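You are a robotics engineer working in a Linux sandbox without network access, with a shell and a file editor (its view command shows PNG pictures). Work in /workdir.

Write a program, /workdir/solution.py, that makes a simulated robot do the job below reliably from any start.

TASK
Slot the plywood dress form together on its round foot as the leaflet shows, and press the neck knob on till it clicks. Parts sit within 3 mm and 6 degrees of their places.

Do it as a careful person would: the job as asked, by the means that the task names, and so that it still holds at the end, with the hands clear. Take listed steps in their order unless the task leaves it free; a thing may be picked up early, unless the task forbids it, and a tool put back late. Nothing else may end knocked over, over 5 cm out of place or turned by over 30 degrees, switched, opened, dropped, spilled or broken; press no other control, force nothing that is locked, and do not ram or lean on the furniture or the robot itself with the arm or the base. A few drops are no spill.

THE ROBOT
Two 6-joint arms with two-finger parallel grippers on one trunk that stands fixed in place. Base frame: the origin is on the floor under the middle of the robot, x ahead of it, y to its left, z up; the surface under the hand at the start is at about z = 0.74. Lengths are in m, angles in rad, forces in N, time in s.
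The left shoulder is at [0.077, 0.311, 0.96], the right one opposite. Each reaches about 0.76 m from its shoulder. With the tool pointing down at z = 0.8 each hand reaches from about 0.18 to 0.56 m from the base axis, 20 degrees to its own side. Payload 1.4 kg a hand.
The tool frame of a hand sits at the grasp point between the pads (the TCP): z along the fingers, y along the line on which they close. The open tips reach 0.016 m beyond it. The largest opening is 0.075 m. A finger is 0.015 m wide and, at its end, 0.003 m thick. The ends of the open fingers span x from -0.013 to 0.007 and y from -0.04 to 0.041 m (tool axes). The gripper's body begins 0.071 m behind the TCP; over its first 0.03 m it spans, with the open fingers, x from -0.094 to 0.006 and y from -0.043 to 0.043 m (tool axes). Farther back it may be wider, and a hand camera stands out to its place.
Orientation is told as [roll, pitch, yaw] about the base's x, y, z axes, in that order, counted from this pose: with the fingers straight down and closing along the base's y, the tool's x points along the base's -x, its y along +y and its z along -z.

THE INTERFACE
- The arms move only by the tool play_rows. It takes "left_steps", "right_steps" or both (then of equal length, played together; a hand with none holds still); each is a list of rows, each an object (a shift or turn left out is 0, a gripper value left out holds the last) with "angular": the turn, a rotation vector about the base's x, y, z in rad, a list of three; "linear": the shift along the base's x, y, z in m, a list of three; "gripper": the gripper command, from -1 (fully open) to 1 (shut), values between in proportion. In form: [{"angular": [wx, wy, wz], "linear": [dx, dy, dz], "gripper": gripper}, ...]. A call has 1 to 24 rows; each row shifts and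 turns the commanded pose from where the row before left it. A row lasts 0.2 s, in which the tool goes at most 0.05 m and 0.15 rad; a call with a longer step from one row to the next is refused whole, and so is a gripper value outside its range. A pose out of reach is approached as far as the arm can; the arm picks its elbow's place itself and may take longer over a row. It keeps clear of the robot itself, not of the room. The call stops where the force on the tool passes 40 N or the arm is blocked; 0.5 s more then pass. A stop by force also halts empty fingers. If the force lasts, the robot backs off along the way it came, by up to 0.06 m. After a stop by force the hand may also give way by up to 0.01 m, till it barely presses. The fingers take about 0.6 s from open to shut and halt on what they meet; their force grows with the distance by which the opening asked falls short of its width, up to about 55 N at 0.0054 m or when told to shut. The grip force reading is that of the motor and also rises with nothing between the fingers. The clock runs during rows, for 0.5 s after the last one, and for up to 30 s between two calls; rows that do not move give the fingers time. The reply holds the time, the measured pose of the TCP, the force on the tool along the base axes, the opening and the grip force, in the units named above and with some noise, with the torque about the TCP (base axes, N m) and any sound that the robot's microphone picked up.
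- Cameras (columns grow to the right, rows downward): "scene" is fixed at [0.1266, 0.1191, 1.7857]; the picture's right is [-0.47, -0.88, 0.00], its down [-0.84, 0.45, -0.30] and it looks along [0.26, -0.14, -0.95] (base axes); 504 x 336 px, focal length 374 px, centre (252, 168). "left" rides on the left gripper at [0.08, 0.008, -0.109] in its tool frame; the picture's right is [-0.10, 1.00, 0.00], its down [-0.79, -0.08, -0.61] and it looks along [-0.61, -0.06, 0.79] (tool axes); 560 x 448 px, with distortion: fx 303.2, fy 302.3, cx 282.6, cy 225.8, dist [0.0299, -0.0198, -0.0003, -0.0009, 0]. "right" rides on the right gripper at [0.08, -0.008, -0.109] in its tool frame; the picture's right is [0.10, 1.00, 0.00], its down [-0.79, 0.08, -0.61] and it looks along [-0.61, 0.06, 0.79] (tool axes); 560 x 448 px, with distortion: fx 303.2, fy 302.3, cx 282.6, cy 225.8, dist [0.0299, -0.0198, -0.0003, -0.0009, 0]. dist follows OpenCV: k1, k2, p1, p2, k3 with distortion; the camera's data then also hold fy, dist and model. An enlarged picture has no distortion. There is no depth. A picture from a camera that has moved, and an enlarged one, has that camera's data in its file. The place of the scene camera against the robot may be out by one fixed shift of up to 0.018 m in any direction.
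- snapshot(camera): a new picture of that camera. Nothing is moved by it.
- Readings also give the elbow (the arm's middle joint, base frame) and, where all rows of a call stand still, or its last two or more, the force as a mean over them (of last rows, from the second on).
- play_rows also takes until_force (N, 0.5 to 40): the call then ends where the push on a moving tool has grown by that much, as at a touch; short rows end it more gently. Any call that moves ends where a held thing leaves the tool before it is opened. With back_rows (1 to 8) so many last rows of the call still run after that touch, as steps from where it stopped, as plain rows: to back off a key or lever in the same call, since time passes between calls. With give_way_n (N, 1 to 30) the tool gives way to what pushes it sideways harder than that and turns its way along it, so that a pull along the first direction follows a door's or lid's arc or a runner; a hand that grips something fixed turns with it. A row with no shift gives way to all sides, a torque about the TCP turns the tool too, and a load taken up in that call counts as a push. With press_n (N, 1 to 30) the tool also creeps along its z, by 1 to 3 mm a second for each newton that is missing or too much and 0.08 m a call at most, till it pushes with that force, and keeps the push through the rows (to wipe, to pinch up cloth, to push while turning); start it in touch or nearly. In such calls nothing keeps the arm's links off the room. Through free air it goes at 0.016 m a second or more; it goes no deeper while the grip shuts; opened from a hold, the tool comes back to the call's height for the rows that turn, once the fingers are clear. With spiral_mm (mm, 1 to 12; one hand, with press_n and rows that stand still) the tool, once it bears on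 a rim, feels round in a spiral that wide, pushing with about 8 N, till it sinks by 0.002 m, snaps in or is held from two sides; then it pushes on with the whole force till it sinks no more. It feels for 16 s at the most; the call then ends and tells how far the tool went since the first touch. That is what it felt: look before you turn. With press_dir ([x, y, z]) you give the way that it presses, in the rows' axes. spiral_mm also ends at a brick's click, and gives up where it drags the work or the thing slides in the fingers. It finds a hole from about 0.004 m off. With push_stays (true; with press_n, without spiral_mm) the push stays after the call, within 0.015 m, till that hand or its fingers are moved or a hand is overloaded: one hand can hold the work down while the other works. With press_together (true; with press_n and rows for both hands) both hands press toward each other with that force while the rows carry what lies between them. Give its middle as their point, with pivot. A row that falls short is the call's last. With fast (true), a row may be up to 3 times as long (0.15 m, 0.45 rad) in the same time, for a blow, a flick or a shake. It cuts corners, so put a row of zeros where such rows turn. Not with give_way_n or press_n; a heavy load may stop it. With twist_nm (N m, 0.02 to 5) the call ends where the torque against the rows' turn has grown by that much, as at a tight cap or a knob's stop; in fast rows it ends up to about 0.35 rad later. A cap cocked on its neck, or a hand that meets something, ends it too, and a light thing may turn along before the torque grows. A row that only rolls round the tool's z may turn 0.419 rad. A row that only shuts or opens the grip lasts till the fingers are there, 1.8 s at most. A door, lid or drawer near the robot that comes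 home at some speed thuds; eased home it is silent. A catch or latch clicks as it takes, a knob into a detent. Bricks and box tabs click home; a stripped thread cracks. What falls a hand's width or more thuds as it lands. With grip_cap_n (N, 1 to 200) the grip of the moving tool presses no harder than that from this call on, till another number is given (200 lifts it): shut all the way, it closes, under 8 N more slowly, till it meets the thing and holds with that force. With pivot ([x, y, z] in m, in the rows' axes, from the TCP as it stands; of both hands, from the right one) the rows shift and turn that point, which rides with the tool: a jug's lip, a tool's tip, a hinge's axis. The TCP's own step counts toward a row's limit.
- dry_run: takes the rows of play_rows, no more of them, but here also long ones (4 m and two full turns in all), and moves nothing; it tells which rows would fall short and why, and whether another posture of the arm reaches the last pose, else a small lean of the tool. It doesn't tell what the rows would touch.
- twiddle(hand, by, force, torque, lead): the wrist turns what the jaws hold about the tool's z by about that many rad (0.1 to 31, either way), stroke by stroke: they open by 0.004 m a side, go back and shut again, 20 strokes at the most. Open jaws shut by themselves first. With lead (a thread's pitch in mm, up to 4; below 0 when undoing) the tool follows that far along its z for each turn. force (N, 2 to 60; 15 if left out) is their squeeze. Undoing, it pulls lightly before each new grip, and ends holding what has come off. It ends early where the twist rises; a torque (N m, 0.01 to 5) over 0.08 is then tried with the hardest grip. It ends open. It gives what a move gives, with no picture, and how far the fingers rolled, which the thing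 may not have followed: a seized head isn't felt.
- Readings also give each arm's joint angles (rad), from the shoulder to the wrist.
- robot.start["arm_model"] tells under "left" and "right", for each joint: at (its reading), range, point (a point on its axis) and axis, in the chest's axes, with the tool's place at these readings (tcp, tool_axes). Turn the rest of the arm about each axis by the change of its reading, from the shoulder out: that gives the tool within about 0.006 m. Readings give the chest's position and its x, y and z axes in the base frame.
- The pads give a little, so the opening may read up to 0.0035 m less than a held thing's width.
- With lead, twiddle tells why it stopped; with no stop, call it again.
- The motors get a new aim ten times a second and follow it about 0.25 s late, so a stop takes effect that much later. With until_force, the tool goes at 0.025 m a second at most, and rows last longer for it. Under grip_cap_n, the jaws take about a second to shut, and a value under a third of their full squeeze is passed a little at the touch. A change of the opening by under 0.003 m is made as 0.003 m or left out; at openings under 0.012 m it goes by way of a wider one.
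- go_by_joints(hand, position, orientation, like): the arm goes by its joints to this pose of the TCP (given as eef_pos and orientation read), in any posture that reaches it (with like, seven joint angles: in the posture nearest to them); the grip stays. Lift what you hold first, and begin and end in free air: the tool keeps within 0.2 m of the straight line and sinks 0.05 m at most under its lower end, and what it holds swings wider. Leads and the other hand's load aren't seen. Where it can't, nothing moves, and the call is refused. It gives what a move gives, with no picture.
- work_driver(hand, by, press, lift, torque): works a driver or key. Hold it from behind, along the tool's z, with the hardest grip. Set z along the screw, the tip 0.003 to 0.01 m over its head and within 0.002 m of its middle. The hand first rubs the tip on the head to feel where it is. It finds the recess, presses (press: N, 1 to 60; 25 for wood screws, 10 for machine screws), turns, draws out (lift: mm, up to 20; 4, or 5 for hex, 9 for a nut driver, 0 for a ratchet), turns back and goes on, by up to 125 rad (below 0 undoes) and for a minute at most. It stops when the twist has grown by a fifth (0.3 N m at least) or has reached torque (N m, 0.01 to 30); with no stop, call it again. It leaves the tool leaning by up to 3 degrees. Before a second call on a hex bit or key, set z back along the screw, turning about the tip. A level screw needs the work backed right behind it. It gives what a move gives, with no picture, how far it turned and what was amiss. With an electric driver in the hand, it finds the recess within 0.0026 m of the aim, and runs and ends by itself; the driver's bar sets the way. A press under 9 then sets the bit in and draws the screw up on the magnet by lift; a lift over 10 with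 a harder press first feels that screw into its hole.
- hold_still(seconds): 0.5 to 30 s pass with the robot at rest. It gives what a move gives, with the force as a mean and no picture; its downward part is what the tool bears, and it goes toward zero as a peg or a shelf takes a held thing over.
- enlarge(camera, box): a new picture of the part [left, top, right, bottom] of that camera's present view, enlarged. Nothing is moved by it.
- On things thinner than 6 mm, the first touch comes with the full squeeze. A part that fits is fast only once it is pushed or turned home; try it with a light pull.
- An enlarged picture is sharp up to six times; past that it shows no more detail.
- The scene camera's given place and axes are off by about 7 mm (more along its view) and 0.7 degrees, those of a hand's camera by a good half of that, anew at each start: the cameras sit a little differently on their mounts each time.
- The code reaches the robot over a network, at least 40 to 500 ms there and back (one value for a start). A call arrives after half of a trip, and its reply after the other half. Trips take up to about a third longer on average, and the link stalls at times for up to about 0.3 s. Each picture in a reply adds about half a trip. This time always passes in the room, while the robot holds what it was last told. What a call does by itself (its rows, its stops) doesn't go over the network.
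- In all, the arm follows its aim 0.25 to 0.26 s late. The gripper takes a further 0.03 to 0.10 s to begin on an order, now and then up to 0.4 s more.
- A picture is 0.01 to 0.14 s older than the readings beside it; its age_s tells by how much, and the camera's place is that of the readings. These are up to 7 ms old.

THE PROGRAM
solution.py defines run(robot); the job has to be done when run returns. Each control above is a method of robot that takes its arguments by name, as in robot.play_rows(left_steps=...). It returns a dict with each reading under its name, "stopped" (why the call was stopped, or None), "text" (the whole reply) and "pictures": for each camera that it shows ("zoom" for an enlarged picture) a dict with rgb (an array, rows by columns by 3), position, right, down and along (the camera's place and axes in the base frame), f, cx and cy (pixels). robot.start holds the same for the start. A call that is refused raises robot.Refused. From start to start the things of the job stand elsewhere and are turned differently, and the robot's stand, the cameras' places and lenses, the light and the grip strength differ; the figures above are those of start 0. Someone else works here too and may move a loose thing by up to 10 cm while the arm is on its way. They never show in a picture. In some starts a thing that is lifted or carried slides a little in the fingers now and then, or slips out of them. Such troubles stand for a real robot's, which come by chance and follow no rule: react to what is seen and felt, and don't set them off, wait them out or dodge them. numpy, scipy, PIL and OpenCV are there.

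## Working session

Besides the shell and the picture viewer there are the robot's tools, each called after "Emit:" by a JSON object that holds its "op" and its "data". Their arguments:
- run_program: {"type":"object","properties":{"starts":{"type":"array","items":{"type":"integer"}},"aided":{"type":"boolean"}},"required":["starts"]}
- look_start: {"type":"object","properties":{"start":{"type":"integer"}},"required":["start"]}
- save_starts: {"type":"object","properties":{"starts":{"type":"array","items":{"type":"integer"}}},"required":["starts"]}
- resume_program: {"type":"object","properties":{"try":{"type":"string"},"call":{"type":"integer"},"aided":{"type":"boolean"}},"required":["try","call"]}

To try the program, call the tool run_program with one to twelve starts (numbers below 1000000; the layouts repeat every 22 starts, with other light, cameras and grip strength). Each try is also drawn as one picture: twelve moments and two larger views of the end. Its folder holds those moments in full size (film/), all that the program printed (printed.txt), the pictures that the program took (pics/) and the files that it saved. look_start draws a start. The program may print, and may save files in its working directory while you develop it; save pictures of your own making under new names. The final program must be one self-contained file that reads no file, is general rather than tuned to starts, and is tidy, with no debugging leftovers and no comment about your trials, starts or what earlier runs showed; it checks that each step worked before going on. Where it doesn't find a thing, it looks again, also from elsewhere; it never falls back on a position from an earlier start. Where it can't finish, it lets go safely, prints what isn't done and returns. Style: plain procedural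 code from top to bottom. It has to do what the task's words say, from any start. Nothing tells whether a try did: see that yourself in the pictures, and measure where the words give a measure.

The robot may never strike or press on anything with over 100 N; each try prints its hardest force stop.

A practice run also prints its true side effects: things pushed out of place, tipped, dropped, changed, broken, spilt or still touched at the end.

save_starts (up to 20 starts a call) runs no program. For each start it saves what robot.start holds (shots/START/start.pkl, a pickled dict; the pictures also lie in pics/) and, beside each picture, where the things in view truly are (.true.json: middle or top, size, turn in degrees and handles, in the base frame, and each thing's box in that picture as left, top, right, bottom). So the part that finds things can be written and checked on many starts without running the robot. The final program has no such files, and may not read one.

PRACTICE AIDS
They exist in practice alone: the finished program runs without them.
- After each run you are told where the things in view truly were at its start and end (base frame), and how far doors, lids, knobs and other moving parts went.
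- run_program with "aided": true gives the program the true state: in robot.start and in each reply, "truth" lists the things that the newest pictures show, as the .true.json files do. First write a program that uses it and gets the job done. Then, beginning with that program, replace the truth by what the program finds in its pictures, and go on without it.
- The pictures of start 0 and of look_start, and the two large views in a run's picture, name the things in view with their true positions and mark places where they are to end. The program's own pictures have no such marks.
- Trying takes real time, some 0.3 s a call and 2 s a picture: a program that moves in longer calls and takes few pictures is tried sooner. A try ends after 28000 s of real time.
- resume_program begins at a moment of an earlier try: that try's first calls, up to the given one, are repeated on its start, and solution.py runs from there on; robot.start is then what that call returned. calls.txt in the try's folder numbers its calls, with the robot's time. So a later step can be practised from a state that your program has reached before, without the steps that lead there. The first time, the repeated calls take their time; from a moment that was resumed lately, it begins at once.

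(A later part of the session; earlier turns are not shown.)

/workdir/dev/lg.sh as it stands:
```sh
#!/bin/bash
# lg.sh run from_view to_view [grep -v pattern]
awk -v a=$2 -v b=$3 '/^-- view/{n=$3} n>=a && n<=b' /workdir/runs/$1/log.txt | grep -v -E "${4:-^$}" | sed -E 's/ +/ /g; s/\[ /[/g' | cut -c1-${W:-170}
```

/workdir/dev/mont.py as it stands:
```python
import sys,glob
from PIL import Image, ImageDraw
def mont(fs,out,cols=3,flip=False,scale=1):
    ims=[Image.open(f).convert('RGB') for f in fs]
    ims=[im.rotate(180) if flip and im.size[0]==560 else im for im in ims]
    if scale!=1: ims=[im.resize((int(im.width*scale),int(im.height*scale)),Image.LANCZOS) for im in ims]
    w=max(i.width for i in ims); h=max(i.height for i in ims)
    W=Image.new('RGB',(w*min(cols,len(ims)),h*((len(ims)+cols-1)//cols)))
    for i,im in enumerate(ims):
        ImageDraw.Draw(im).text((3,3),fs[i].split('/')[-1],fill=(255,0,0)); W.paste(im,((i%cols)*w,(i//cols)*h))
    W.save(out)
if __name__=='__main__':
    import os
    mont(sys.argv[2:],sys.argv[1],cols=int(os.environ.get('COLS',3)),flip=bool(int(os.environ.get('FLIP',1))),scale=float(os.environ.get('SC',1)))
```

View /tmp/m1.png

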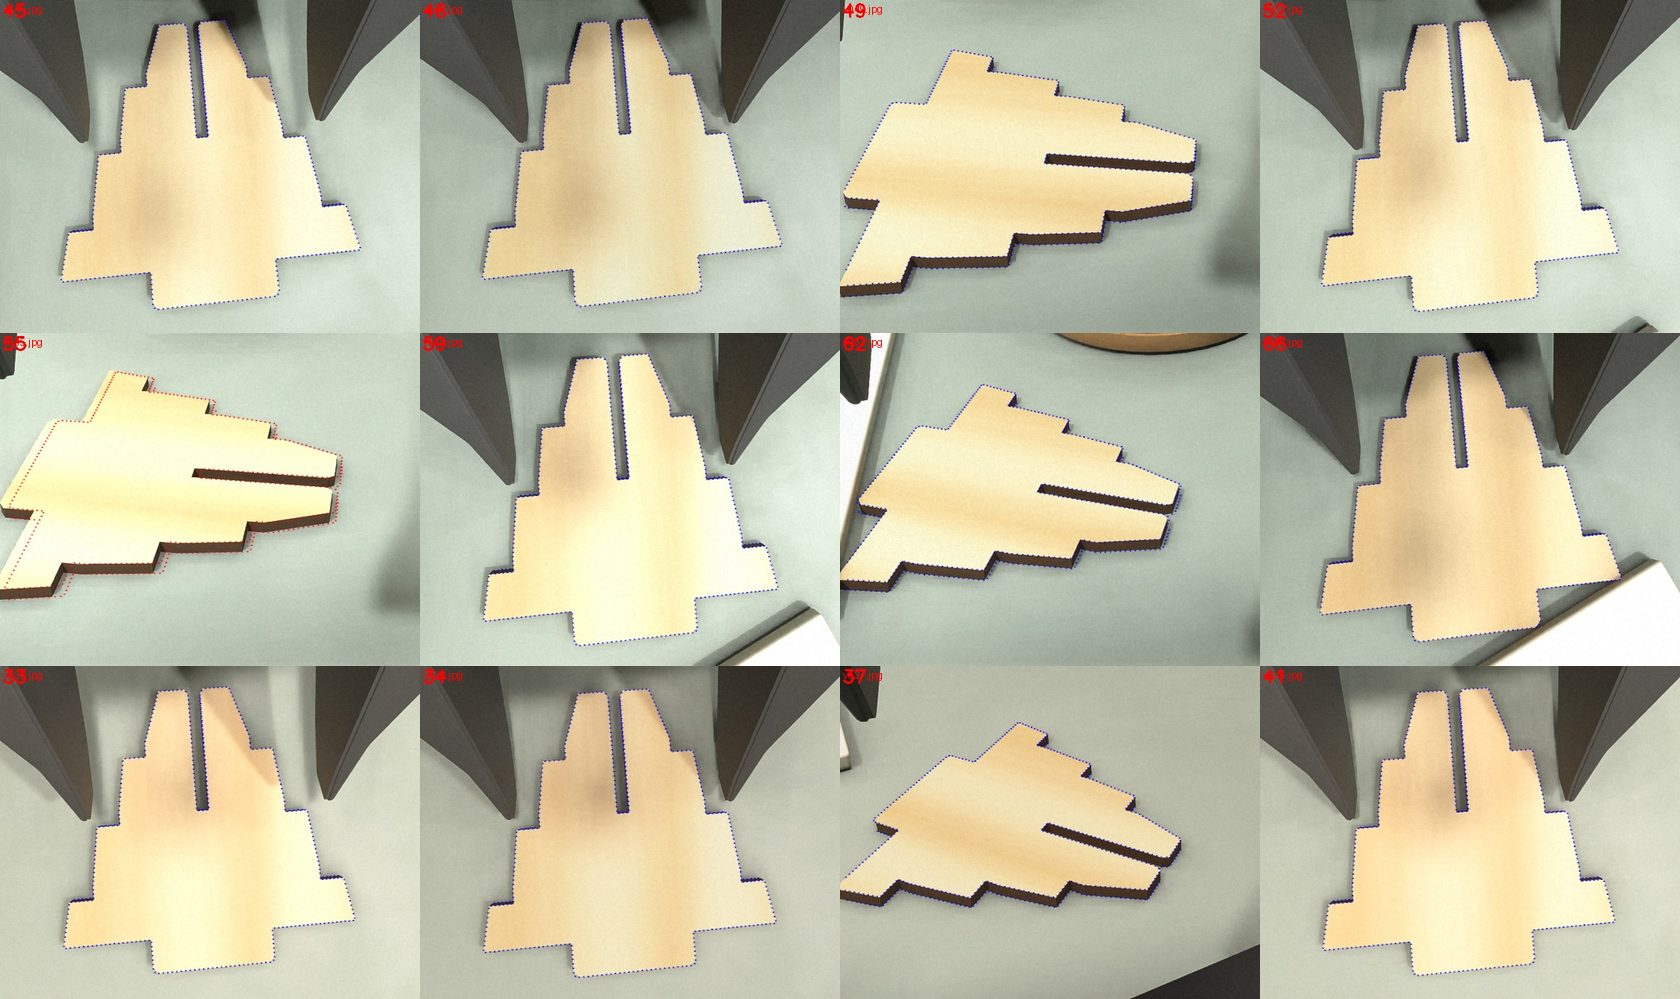

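```bash
cd /workdir/runs; ../dev/lg.sh 036_start80024 42 47 'saw |MISS|DRY' | cut -c1-170 | head -40; grep -n -E "^1(3[5-9]|4[0-6]) " 036_start80024/calls.txt; cat ../dev/t12.py | head -30
```

```text
-- view 42 scene f=597 call 133 t=346
 play left 22 rows [-9.7 -257.84 -8.8 ] at [370.2 57.8 791.6] F [3.6, -3.0, -0.9] open 0.0374 lag 1 
 play left 5 rows [-4.42 0.76 -6.04] at [365.8 59.7 785.1] F [0.4, -0.8, -0.4] open 0.0374 lag 2 
 play left 8 rows [-0.25 -1.32 -30.57] at [365.8 58.1 757.5] F [-0.5, 0.5, 2.7] open 0.0374 lag 4 
SETDOWN short skirt [0.39 0.1 0.74] 1
 play left 1 rows [0. 0. 0.] -0.38666666666666694 at [367.4 56.5 757.7] F [-0.5, 0.8, 1.7] open 0.0523 lag 5 
 play left 9 rows [0.39 0.38 60.05] at [363.4 58.5 811. ] F [3.6, -1.8, -1.4] open 0.0523 lag 4 
-- view 43 left f=427 call 140 t=357
 FOUND short skirt [(0.97, 0.87, 0.76), (0.96, 0.88, 0.77), (0.13, 0.77, 0.69), (0.07, 0.77, 0.72), (0.05, 0.76, 0.74), (0.0, 0.0, 0.0), (0.17, 0.48, 0.68), (0.0, 0.0, 0.
 play left 37 rows [-73.77 356.39 180.33] at [290.5 413.9 994.2] F [1.7, 0.2, 1.0] open 0.0523 lag 1 
PLAN short skirt left width 58 grip pitch 65 heading -119 tool tilt 25 part tilt 90
 play left 1 rows [0. 0. 0.] -1.0 at [290.5 414. 994.1] F [1.0, -0.2, 0.6] open 0.075 lag 1 
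 play left 40 rows [81.81 -337.86 -198.47] at [372.5 74.7 795.4] F [-0.4, 1.1, 1.2] open 0.075 lag 2 
-- view 44 left f=636 call 148 t=372
 play left 3 rows [-0.98 1.99 -19.53] at [372.1 77.1 777.5] F [1.2, -0.5, 0.1] open 0.075 lag 2 
-- view 45 left f=597 call 150 t=376
 play left 4 rows [-0.25 -0.44 -21.45] at [370.5 77.6 758.8] F [-0.8, 1.0, 1.9] open 0.075 lag 5 
-- view 46 left f=531 call 152 t=378
 play left 5 rows [1.03 -1.27 -2.76] at [371.5 77.1 758.6] F [-2.3, 1.3, 3.0] open 0.075 lag 7 
 play left 6 rows [0.03 -0.78 -0.76] at [371.7 76.9 758.3] F [-1.1, 0.5, 3.7] open 0.075 lag 8 
 play left 1 rows [0. 0. 0.] 1.0 at [373.2 75.5 761.9] F [-0.9, 1.1, 3.4] open 0.0 lag 11 
 play left 1 rows [0. 0. 0.] -1.0 at [382.4 70.2 763.7] F [0.9, -1.9, 4.1] open 0.0745 lag 16 
setback: the fingers did not close on the short skirt as they should
 play left 2 rows [8.95 -5.36 12.66] at [381.2 70.4 764.6] F [-3.0, 2.9, 0.6] open 0.0748 lag 2 
 play left 1 rows [0. 0. 0.] -1.0 at [381.5 70.6 764.7] F [-1.1, 0.8, 0.3] open 0.0748 lag 0 
 play left 6 rows [0.33 0.34 40.01] at [380.2 72.8 800.8] F [1.2, -0.6, -1.7] open 0.0748 lag 5 
 play right 1 rows [-1.08 0.17 -0.4 ] at [280. -419.5 982.8] F [0.2, -0.1, 0.2] open 0.075 lag 0 
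 play left 26 rows [-12.16 54.38 132.94] at [369.9 125.2 937. ] F [2.0, -1.0, 1.2] open 0.0748 lag 1 
-- view 47 left f=1272 call 164 t=388
 play left 27 rows [-80.52 290.25 54.39] at [290.2 414. 989.7] F [2.0, 0.5, 0.6] open 0.0748 lag 3 
 play right 30 rows [106.62 345.57 -57.22] at [387.6 -73. 928.6] F [0.6, 0.0, 2.8] open 0.075 lag 3 
135:135 247.7 s play_rows
136:136 249.2 s play_rows
137:137 251.4 s play_rows
138:138 252.4 s play_rows
139:139 254.8 s play_rows
140:140 254.9 s enlarge
141:141 255.9 s dry_run
142:142 261.3 s play_rows
143:143 264.5 s play_rows
144:144 265.9 s play_rows
145:145 266.1 s dry_run
146:146 271.5 s play_rows

def _test(robot):
    world = _resume(robot, '024_start9', 25); hand = 'left'
    for h in HANDS: note_tool(world, h, read_pose(robot.start, h)); world['aim'][h] = world['told'][h]
    joints = arm_joints(hand, world['told'][hand])[0]
    aims = [arm_chain(hand, joints + pressing(hand, joints) * part)[2] for part in np.linspace(0, 6, 4)]
    rows = follow(aims, 0.02) + [{'gripper': 1}] + follow(aims[::-1], 0.02)
    r = play(world, hand, rows); print('SAY closed', r['left_opening'], world['reply']['left_finger_force'], world['reply']['left_eef_pos'])
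    attach(world, 'short skirt', 'left'); world['P'] += 1.5 ** 2 * unrest(world, 'short skirt')
    play(world, 'left', [{'linear': [0, 0, 0.007]}] * 7); print('SAY lifted', world['reply']['left_opening'], look(world, 'left', ['short skirt']))
```

```bash
cd /workdir/runs; ../dev/lg.sh 036_start80032 41 52 'saw ' | cut -c1-260 | head -70;  FLIP=0 COLS=4 SC=0.75 python3 ../dev/mont.py /tmp/m1.png 036_start80032/v0{41,42,43,44,45,46,47,48}.jpg 036_start80033/v{189,190,191,192,193,194,195,196}.jpg
```

```text
-- view 41 scene f=582 call 186 t=369
 MISS narrow bodice n2 sup 0.34 col 0.40 share 1.00 off [2.12 -1.94 2.21] [3.01 0.87 0.02]
 MISS panel board n2 sup 0.61 col 0.78 share 0.79 off [0.63 0.34 0. ] [-0.23 -0.32 -0.73]
 play left 19 rows [-121.47 -55.13 5.43] at [341.8 28.8 796.8] F [1.1, -1.7, -1.7] open 0.0579 lag 3 
 play left 9 rows [-1.57 -1.48 -34.01] at [341.9 26.1 765.8] F [-0.7, 0.8, 1.9] open 0.0579 lag 2 
SETDOWN short skirt [0.35 0.06 0.74] 1
 play left 1 rows [0. 0. 0.] -0.9200000000000004 at [339.6 25.7 764.1] F [-2.0, 2.5, 1.0] open 0.0719 lag 2 
 play left 9 rows [0.14 0.16 60.11] at [338.8 26.6 821.7] F [1.0, -0.2, -0.5] open 0.0719 lag 4 
-- view 42 left f=464 call 192 t=381
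 FOUND short skirt [(0.98, 0.97, 0.97), (0.2, 0.83, 0.89), (0.98, 0.97, 0.97), (0.2, 0.79, 0.98), (0.08, 0.8, 0.95), (0.98, 0.97, 0.97), (0.18, 0.83, 0.88), (0.07, 0.76, 
 play left 36 rows [-41.2 398. 177.71] at [298.8 422.7 1002.6] F [2.0, 0.4, 0.7] open 0.0719 lag 1 
PLAN short skirt left width 58 grip pitch 55 heading -120 tool tilt 35 part tilt 90
 play left 1 rows [0. 0. 0.] -1.0 at [298.9 422.4 1002.4] F [-0.2, 0.0, 1.1] open 0.0748 lag 1 
 play left 43 rows [33.85 -404.03 -211. ] at [332. 18. 792.6] F [-1.8, 2.4, 2.0] open 0.0748 lag 2 
-- view 43 left f=670 call 200 t=395
 MISS short skirt n3 sup 0.53 col 0.81 share 0.56 off [-4.7 -8.53 0.63] [-41. -1.21 10.6 ]
setback: the short skirt is not where it was
 play left 1 rows [-1.47 -0.84 1.23] at [331.1 18.6 791.7] F [-1.7, 4.7, 2.1] open 0.0748 lag 1 
 play right 1 rows [0.58 -3.15 -2.81] at [290.5 -421.8 985.3] F [-0.2, 0.1, 0.9] open 0.0748 lag 3 
 play left 26 rows [79.31 89.51 156.87] at [410.3 106.8 947.6] F [2.4, -1.2, 1.0] open 0.0748 lag 2 
-- view 44 left f=1324 call 206 t=400
 play left 28 rows [-112.85 318.76 52.04] at [297.4 425.7 1001.8] F [3.3, 1.5, 1.8] open 0.0748 lag 2 
 play right 30 rows [124.73 363.81 -58.17] at [414.6 -57.9 928.4] F [1.6, 1.0, 1.6] open 0.0748 lag 1 
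-- view 45 right f=1287 call 213 t=408
 play right 30 rows [-125.69 -361.33 61.3 ] at [290. -419.4 987.1] F [2.5, 1.2, -0.7] open 0.0748 lag 1 
 play left 43 rows [-54.39 -358.41 -117.39] at [242.4 67.6 886.1] F [0.9, -1.2, 0.2] open 0.0748 lag 3 
-- view 46 left f=1253 call 220 t=418
 MISS short skirt n3 sup 0.12 col 0.51 share 0.89 off [8.92 -9.6 -1.13] [-13.46 -2.99 8.31]
 play left 6 rows [13.77 -8.52 20.14] at [255.7 59.7 904.6] F [-0.4, 1.6, -0.6] open 0.0748 lag 2 
-- view 47 left f=528 call 223 t=422
 FOUND short skirt [(0.96, 0.99, 1.0), (0.97, 0.99, 1.0), (0.22, 0.84, 1.0)] 0.9s [288.26 79.39 742.41] 90
 play left 40 rows [41.8 365.2 94.68] at [299. 425. 999.] F [0.6, -0.2, 0.3] open 0.0748 lag 1 
PLAN short skirt left width 58 grip pitch 55 heading -130 tool tilt 35 part tilt 90
 play left 1 rows [0. 0. 0.] -1.0 at [299. 424.9 999. ] F [0.1, 0.4, -0.3] open 0.0748 lag 1 
 DRY left True left hand would fall short: row 15, 16, 17, 18, 19 (row 15: the arm would meet the robot's body; short by 0.013 m and 0.0 rad; no clear posture reaches the
 DRY left True left hand would fall short: row 15, 16, 17, 18, 19 (row 15: the arm would meet the robot's body; short by 0.012 m and 0.0 rad; no clear posture reaches the
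 DRY left True left hand would fall short: row 14, 15, 16, 17, 18, 19 (row 14: the arm would meet the robot's body; short by 0.01 m and 0.0 rad; no clear posture reaches 
 DRY left True left hand would fall short: row 12, 13, 14, 15, 16, 17, 18, 19 (row 12: the arm would meet the robot's body; short by 0.009 m and 0.0 rad; no clear posture
 DRY left True left hand would fall short: row 9, 10, 11, 12, 13, 14, 15, 16 (row 9: the arm would meet the robot's body; short by 0.024 m and 0.122 rad; no clear posture
 DRY left True left hand would fall short: row 18, 19 (row 18: the arm would meet the robot's body; short by 0.027 m and 0.122 rad; no clear posture reaches the last pose
 DRY left True left hand would fall short: row 12, 13, 14, 15 (row 12: the arm would meet the robot's body; short by 0.014 m and 0.0 rad; no clear posture reaches the las
 DRY left True left hand would fall short: row 12, 13, 14, 15 (row 12: the arm would meet the robot's body; short by 0.012 m and 0.0 rad; no clear posture reaches the las
setback: the left hand has no free way
 play left 1 rows [0.25 -0.25 0.95] at [299.1 424.1 998.9] F [0.1, 0.7, -0.4] open 0.0748 lag 1 
 play right 1 rows [-0.03 0.03 -1.43] at [289.5 -419.9 987. ] F [-0.1, -0.4, -0.9] open 0.0748 lag 1 
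 play left 27 rows [111.11 -316.08 -50.06] at [409.7 108.8 952.3] F [0.4, 1.9, 0.6] open 0.0748 lag 4 
-- view 48 left f=1315 call 241 t=441
 play left 27 rows [-112.4 315.89 47.22] at [297.1 423.5 994.9] F [0.7, -1.0, -0.2] open 0.0748 lag 1 
 play right 30 rows [125.5 362.02 -59.98] at [415.4 -56.9 928.3] F [-0.6, -0.5, 1.6] open 0.0748 lag 2 
-- view 49 right f=1281 call 248 t=449
 play right 30 rows [-126.5 -362.51 61.36] at [289.1 -420.4 987.2] F [2.5, -1.3, 1.7] open 0.0748 lag 1 
 play left 47 rows [-121.2 -337.03 -111.86] at [175.7 85.8 886.4] F [0.5, -0.1, 1.4] open 0.0748 lag 3 
-- view 50 left f=1196 call 255 t=460
 MISS short skirt n3 sup 0.33 col 0.55 share 1.00 off [0.18 -0.13 0.22] [0.5 0.54 0.34]
 play left 10 rows [69.85 10.39 19.5 ] at [245.8 98.2 904.8] F [-2.3, 2.5, -1.7] open 0.0748 lag 2 
-- view 51 left f=528 call 258 t=464
 FOUND short skirt [(0.96, 0.98, 1.0), (0.95, 0.98, 1.0), (0.22, 0.88, 1.0)] 1.3s [288.01 79.45 742.58] 90
 play left 38 rows [51.76 326.81 94.48] at [298.1 423.9 998.4] F [0.9, -0.3, 0.0] open 0.0748 lag 0 
PLAN short skirt left width 58 grip pitch 60 heading -130 tool tilt 30 part tilt 90
 play left 1 rows [0. 0. 0.] -1.0 at [298.1 423.9 998.4] F [0.7, -0.3, 0.9] open 0.0748 lag 0 
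 DRY left True left hand would fall short: row 15, 16, 17, 18, 19 (row 15: the arm would meet the robot's body; short by 0.004 m and 0.0 rad; no clear posture reaches the
 DRY left True left hand would fall short: row 16, 17, 18, 19 (row 16: the arm would meet the robot's body; short by 0.024 m and 0.0 rad; no clear posture reaches the las
 DRY left True left hand would fall short: row 15, 16, 17, 18, 19 (row 15: the arm would meet the robot's body; short by 0.021 m and 0.0 rad; no clear posture reaches the
 DRY left True left hand would fall short: row 13, 14, 15, 16, 17, 18, 19 (row 13: the arm would meet the robot's body; short by 0.009 m and 0.0 rad; no clear posture rea
 DRY left True left hand would fall short: row 9, 10, 11, 12, 13, 14, 15, 16 (row 9: the arm would meet the robot's body; short by 0.018 m and 0.087 rad; no clear posture
 DRY left True left hand would fall short: row 18, 19 (row 18: the arm would meet the robot's body; short by 0.025 m and 0.105 rad; no clear posture reaches the last pose
 DRY left True left hand would fall short: row 12, 13, 14, 15 (row 12: the arm would meet the robot's body; short by 0.004 m and 0.0 rad; no clear posture reaches the las
 DRY left True left hand would fall short: row 13, 14, 15 (row 13: the arm would meet the robot's body; short by 0.035 m and 0.0 rad; no clear posture reaches the last po
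setback: the left hand has no free way
 play left 1 rows [-0.12 -0.18 0.23] at [297.5 424.3 998.3] F [-0.2, -0.3, -0.7] open 0.0748 lag 1 
```

View /tmp/m1.png

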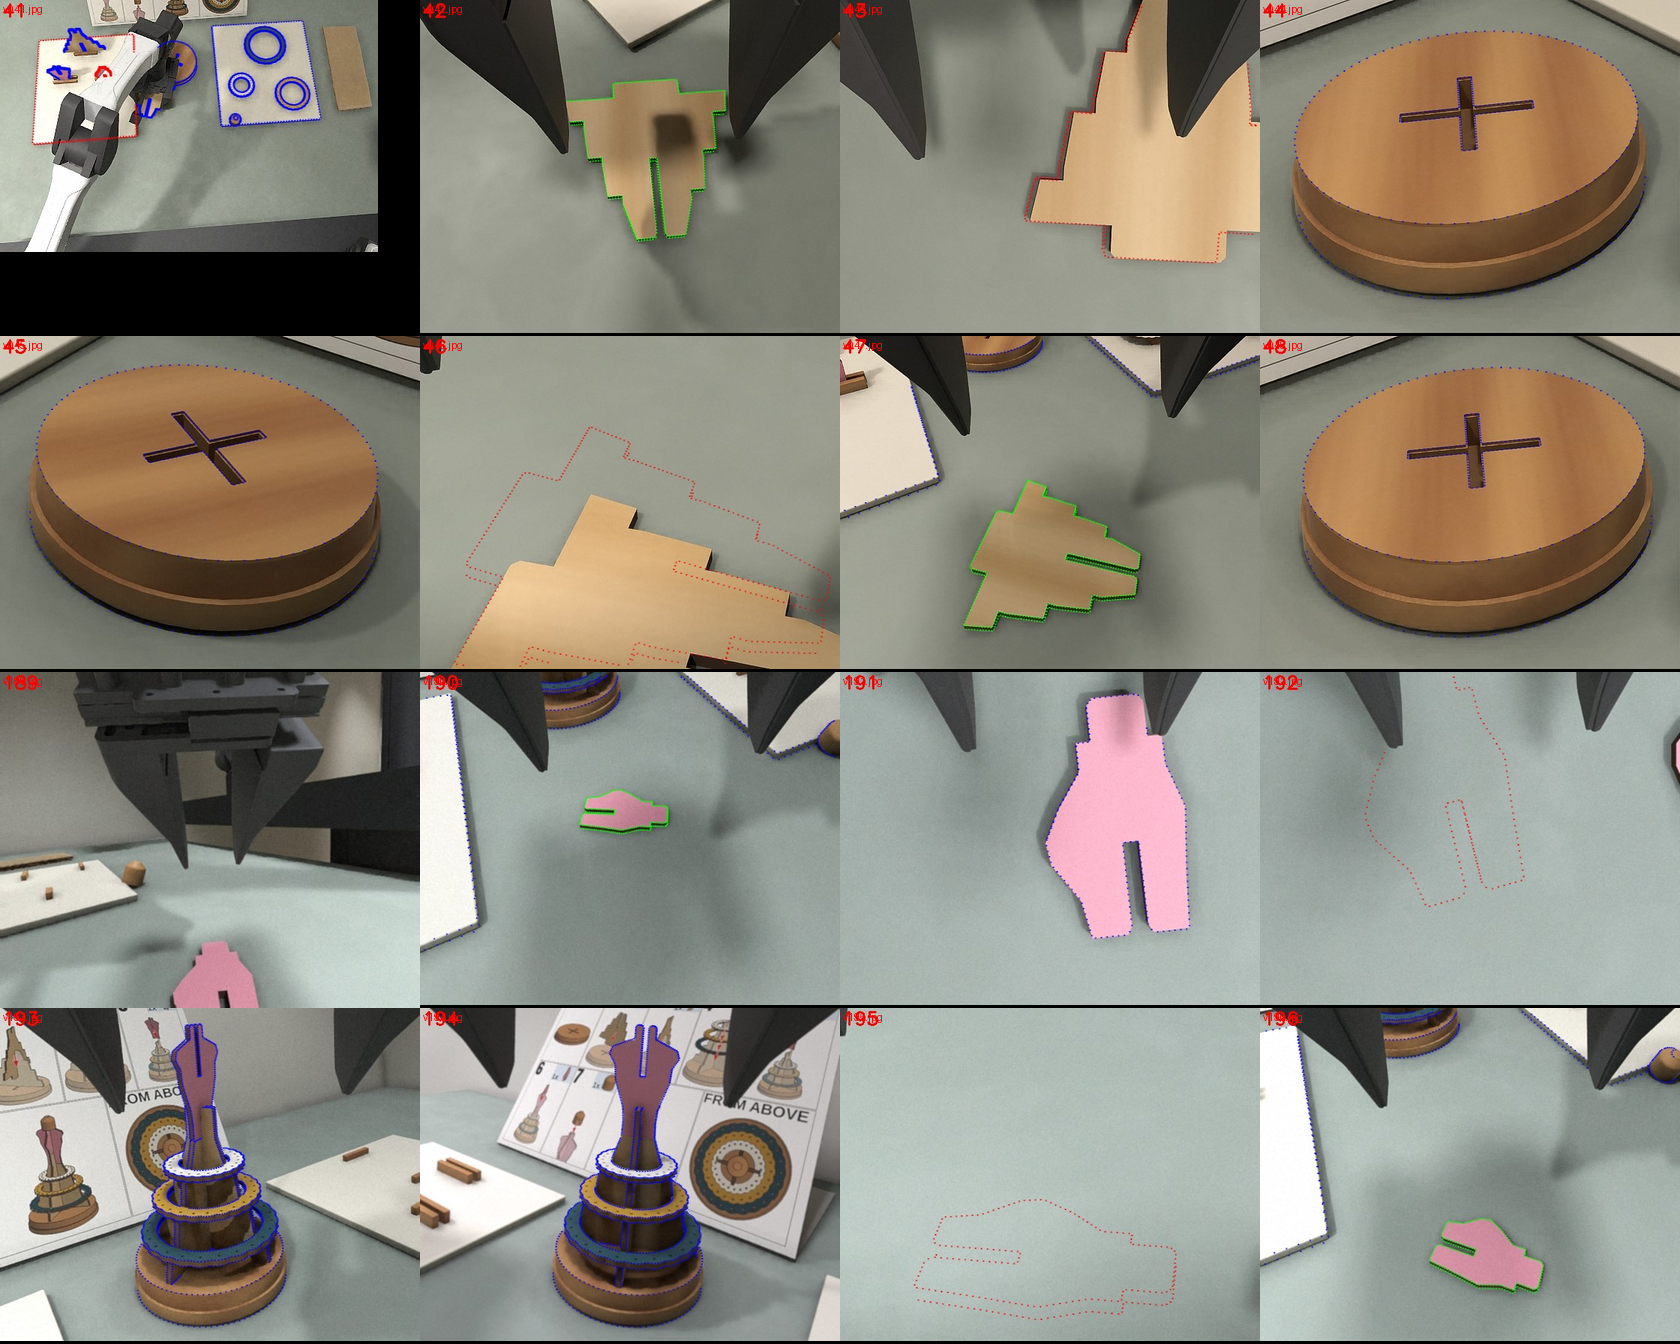

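```bash
cd /workdir/runs; ../dev/lg.sh 036_start80033 170 180 'saw |MISS|  no ' | grep -A14 DRAG | cut -c1-170 | head -34;  ../dev/lg.sh 036_start80029 56 62 'saw |MISS|  no ' | grep -A12 DRAG | cut -c1-170 | head -30; ../dev/lg.sh 036_start80033 250 264 'play|  no |saw [^k]' | cut -c1-250; FLIP=0 COLS=4 SC=0.75 python3 ../dev/mont.py /tmp/m1.png 036_start80033/v{171,172,251,252,253,256,257,262}.jpg 036_start80029/v0{56,57,58,68}.jpg
```

```text
SAY DRAG narrow bodice [0.6 0.14 0.74] left [-0.09 0. 0. ]
 play left 31 rows [315.94 -289.34 -182.29] at [620.3 142.8 815.7] F [0.6, 0.7, 1.2] open 0.0297 lag 6 
-- view 171 left f=942 call 540 t=1114
 play left 1 rows [0. 0. 0.] 1.0 at [619.6 142.7 814.4] F [-2.2, -0.1, 0.0] open 0.0 lag 5 
 play left 7 rows [2.83 -3.19 -43.17] at [623.8 139.3 772.5] F [0.6, 0.4, -0.1] open 0.0 lag 6 
 play left 26 rows [-114.08 6.11 -17.75] at [536.7 143.3 767.4] F [5.0, -0.4, -0.2] open 0.0 lag 31 
 play left 4 rows [25.32 -2.78 17.91] at [535.6 142.9 768.3] F [2.2, -0.2, 0.4] open 0.0 lag 1 
 play left 8 rows [0.23 0.12 49.9 ] at [532. 143.6 814.4] F [-0.8, 0.5, -1.4] open 0.0 lag 5 
 play left 1 rows [0. 0. 0.] -1.0 at [532.5 143.3 815. ] F [-0.4, 0.1, -0.3] open 0.0751 lag 5 
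 play left 13 rows [-100.77 -8.36 89.4 ] at [434.7 133.8 906.5] F [-2.7, 1.3, -0.5] open 0.0751 lag 1 
-- view 172 left f=533 call 550 t=1124
 FOUND narrow bodice [(0.93, 1.0, 1.0), (0.91, 1.0, 1.0), (0.61, 0.95, 1.0), (0.47, 0.78, 1.0), (0.37, 0.82, 1.0), (0.63, 0.95, 1.0), (0.38, 0.95, 1.0), (0.88, 1.0, 1.0)]
 play left 29 rows [-130.29 298.04 89.71] at [303.3 432.3 996.3] F [2.2, 0.4, 1.7] open 0.0751 lag 2 
 play right 1 rows [0. 0. 0.] -0.01333333333333342 at [303.9 -421.8 989.7] F [0.2, 0.2, 0.1] open 0.0381 lag 2 
 play right 28 rows [278.31 477.2 3.75] at [583. 53.6 997.1] F [0.9, -0.9, 1.7] open 0.0381 lag 6 
--
SAY DRAG narrow bodice [0.58 0.14 0.74] left [-0.09 0. 0. ]
 play left 45 rows [302.11 -292.44 -183.57] at [602.6 140.4 808.9] F [1.8, 0.6, 0.2] open 0.0751 lag 6 
-- view 177 left f=943 call 579 t=1175
 play left 1 rows [0. 0. 0.] 1.0 at [602.6 140. 809.6] F [0.4, -1.5, -1.0] open 0.0 lag 6 
 play left 6 rows [5.31 -0.3 -38.58] at [610.4 138. 777.2] F [0.4, 0.7, 0.4] open 0.0 lag 3 
 play left 27 rows [-115.19 6.24 -25.01] at [522. 141.3 767.2] F [6.6, -0.9, -0.6] open 0.0 lag 31 
 play left 4 rows [25. -4.91 17.05] at [521.6 140.8 768.3] F [3.6, -0.4, -1.4] open 0.0 lag 1 
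 play left 8 rows [0.25 0.11 49.89] at [519.7 141.1 812.1] F [0.0, 0.2, -0.8] open 0.0 lag 6 
 play left 1 rows [0. 0. 0.] -1.0 at [520.3 141. 813.1] F [1.1, 0.0, -0.4] open 0.0751 lag 5 
 play left 14 rows [-101.31 -16.24 91.11] at [419.5 122.4 906. ] F [2.1, -1.2, 1.2] open 0.0751 lag 4 
-- view 178 left f=531 call 589 t=1184
 FOUND narrow bodice [(0.93, 1.0, 1.0), (0.64, 0.95, 1.0), (0.93, 1.0, 1.0), (0.4, 0.81, 1.0), (0.46, 0.77, 1.0), (0.6, 0.95, 1.0), (0.3, 0.91, 1.0), (0.33, 0.81, 1.0)] 0
 play left 30 rows [-112.59 309.74 90.12] at [307. 430.4 997.5] F [2.5, 1.6, 2.5] open 0.0751 lag 5 
 play right 1 rows [0. 0. 0.] -0.01333333333333342 at [301.4 -421.2 990.8] F [-0.5, 0.6, 0.1] open 0.0378 lag 1 
 play right 27 rows [281.51 477.25 2.06] at [582.8 55.8 996.6] F [-3.2, -2.3, 0.4] open 0.0378 lag 5 
SAY DRAG tall skirt [0.6 0.47 0.76] left [-0.04 0.02 0. ]
 play left 42 rows [298.7 60.88 -176.2 ] at [594.8 481.1 815.3] F [2.5, 1.2, 0.8] open 0.075 lag 4 
-- view 57 left f=517 call 201 t=714
 play left 1 rows [0. 0. 0.] 1.0 at [593.4 481.1 816.8] F [-0.3, 0.3, 0.9] open 0.0 lag 3 
 play left 6 rows [3.62 -0.19 -39.91] at [598.7 481.5 781.8] F [-0.9, -0.9, 1.4] open 0.0 lag 3 
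 play left 16 rows [-59.15 17.23 -24.69] at [556.5 499.6 767.6] F [2.1, 0.9, 2.2] open 0.0 lag 22 
 play left 3 rows [17.1 2.58 12.88] at [558.7 499.9 768.6] F [-3.1, -1.9, 0.3] open 0.0 lag 2 
 play left 8 rows [0.08 -0.12 50.08] at [555.7 498.4 812.1] F [2.5, 2.3, -1.5] open 0.0 lag 7 
 play left 1 rows [0. 0. 0.] -1.0 at [555.6 500.1 812.5] F [0.6, -0.4, 0.0] open 0.0747 lag 7 
 play left 7 rows [-80.17 -39.73 103.78] at [475.6 459.7 920.1] F [-0.1, 0.1, -1.8] open 0.0747 lag 4 
-- view 58 left f=519 call 210 t=724
-- view 59 scene f=1702 call 211 t=746
 FOUND tall skirt [(0.54, 0.96, 0.85), (0.89, 0.96, 0.85), (0.85, 0.96, 0.85), (0.17, 0.75, 0.75), (0.1, 0.88, 0.78), (0.11, 0.83, 0.79), (0.31, 0.78, 0.64), (0.4, 0.73, 
--
SAY DRAG tall skirt [0.6 0.47 0.76] left [-0.04 0.08 0. ]
 play left 42 rows [298.17 65.37 -178.55] at [594.5 484.7 811.8] F [1.6, 1.2, 0.2] open 0.0747 lag 6 
-- view 60 left f=486 call 218 t=776
 play left 1 rows [0. 0. 0.] 1.0 at [593.9 484.8 812.3] F [1.7, 0.3, 0.9] open 0.0 lag 6 
 play left 5 rows [1.43 0.32 -34.64] at [597.9 486.8 782.5] F [-4.5, -2.0, 1.1] open 0.0 lag 2 
 play left 22 rows [-67.16 69.83 -26.63] at [537.6 551.5 759.6] F [-4.7, -4.4, 1.7] open 0.0 lag 8 
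 play left 1 rows [5.28 -4.35 4.59] at [537.6 550.1 760.4] F [-2.0, -1.1, -0.2] open 0.0 lag 2 
 play left 8 rows [0.06 -0.17 50.06] at [535.6 550.4 802.6] F [-2.6, -2.3, -0.3] open 0.0 lag 8 
 play left 1 rows [0. 0. 0.] -1.0 at [535.4 551.4 803.6] F [1.5, 0.9, 0.5] open 0.075 lag 7 
 play left 16 rows [-66.65 -83.52 112.06] at [469.7 470.8 918.3] F [4.3, 2.3, 0.8] open 0.075 lag 6 
-- view 61 left f=515 call 227 t=787
 FOUND tall skirt [(0.91, 0.98, 0.7), (0.9, 0.98, 0.66), (0.9, 0.98, 0.68), (0.31, 0.55, 0.7), (0.19, 0.73, 0.66), (0.35, 0.52, 0.74), (0.3, 0.57, 0.63), (0.14, 0.56, 0.7
 play left 25 rows [-172.57 -50.67 74.49] at [296.9 417.6 995.2] F [0.7, 0.2, -0.1] open 0.075 lag 3 
SAY DRAG tall skirt [0.59 0.48 0.76] left [-0.08 0.04 0. ]
 play left 42 rows [293.26 81.79 -179.12] at [588.3 499.6 810.9] F [3.1, 1.3, 0.7] open 0.075 lag 8 
-- view 62 left f=541 call 234 t=811
-- view 250 left f=1369 call 1042 t=1692
-- view 251 left f=1357 call 1043 t=1693
-- view 252 left f=1354 call 1044 t=1696
 FOUND knob [(0.27, 0.27, 1.0), (0.28, 0.68, 0.51), (0.6, 0.71, 1.0), (0.38, 0.65, 1.0), (0.38, 0.61, 1.0), (0.14, 0.76, 0.82), (0.84, 0.88, 0.87), (0.39, 0.64, 1.0), (0.
PLAN knob left width 26 grip pitch 90 heading -16 tool tilt 52 part tilt 139
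-- view 253 left f=850 call 1050 t=1703
 MISS knob n3 sup 0.31 col 0.47 share 1.00 off [-0.76 -1.44 11.52] [6.03 1.65 0.08]
setback: the knob is not where it was
-- view 254 left f=549 call 1058 t=1708
-- view 255 right f=560 call 1065 t=1716
-- view 256 left f=1361 call 1071 t=1723
PLAN knob left width 26 grip pitch 95 heading -16 tool tilt 49 part tilt 142
-- view 257 left f=944 call 1077 t=1732
 MISS knob n3 sup 0.36 col 0.49 share 1.00 off [-3.34 7.25 -7.48] [4.25 17.98 6.56]
setback: the knob is not where it was
-- view 258 left f=553 call 1083 t=1737
-- view 259 right f=556 call 1090 t=1745
-- view 260 left f=1362 call 1096 t=1752
PLAN knob left width 26 grip pitch 115 heading -11 tool tilt 29 part tilt 142
-- view 261 left f=1279 call 1102 t=1761
-- view 262 left f=1296 call 1104 t=1763
 MISS knob n3 sup 0.25 col 0.56 share 1.00 off [9.98 -6.33 11.32] [5.19 2.33 -6.86]
setback: the knob is not where it was
-- view 263 left f=552 call 1112 t=1769
-- view 264 right f=555 call 1120 t=1777
```

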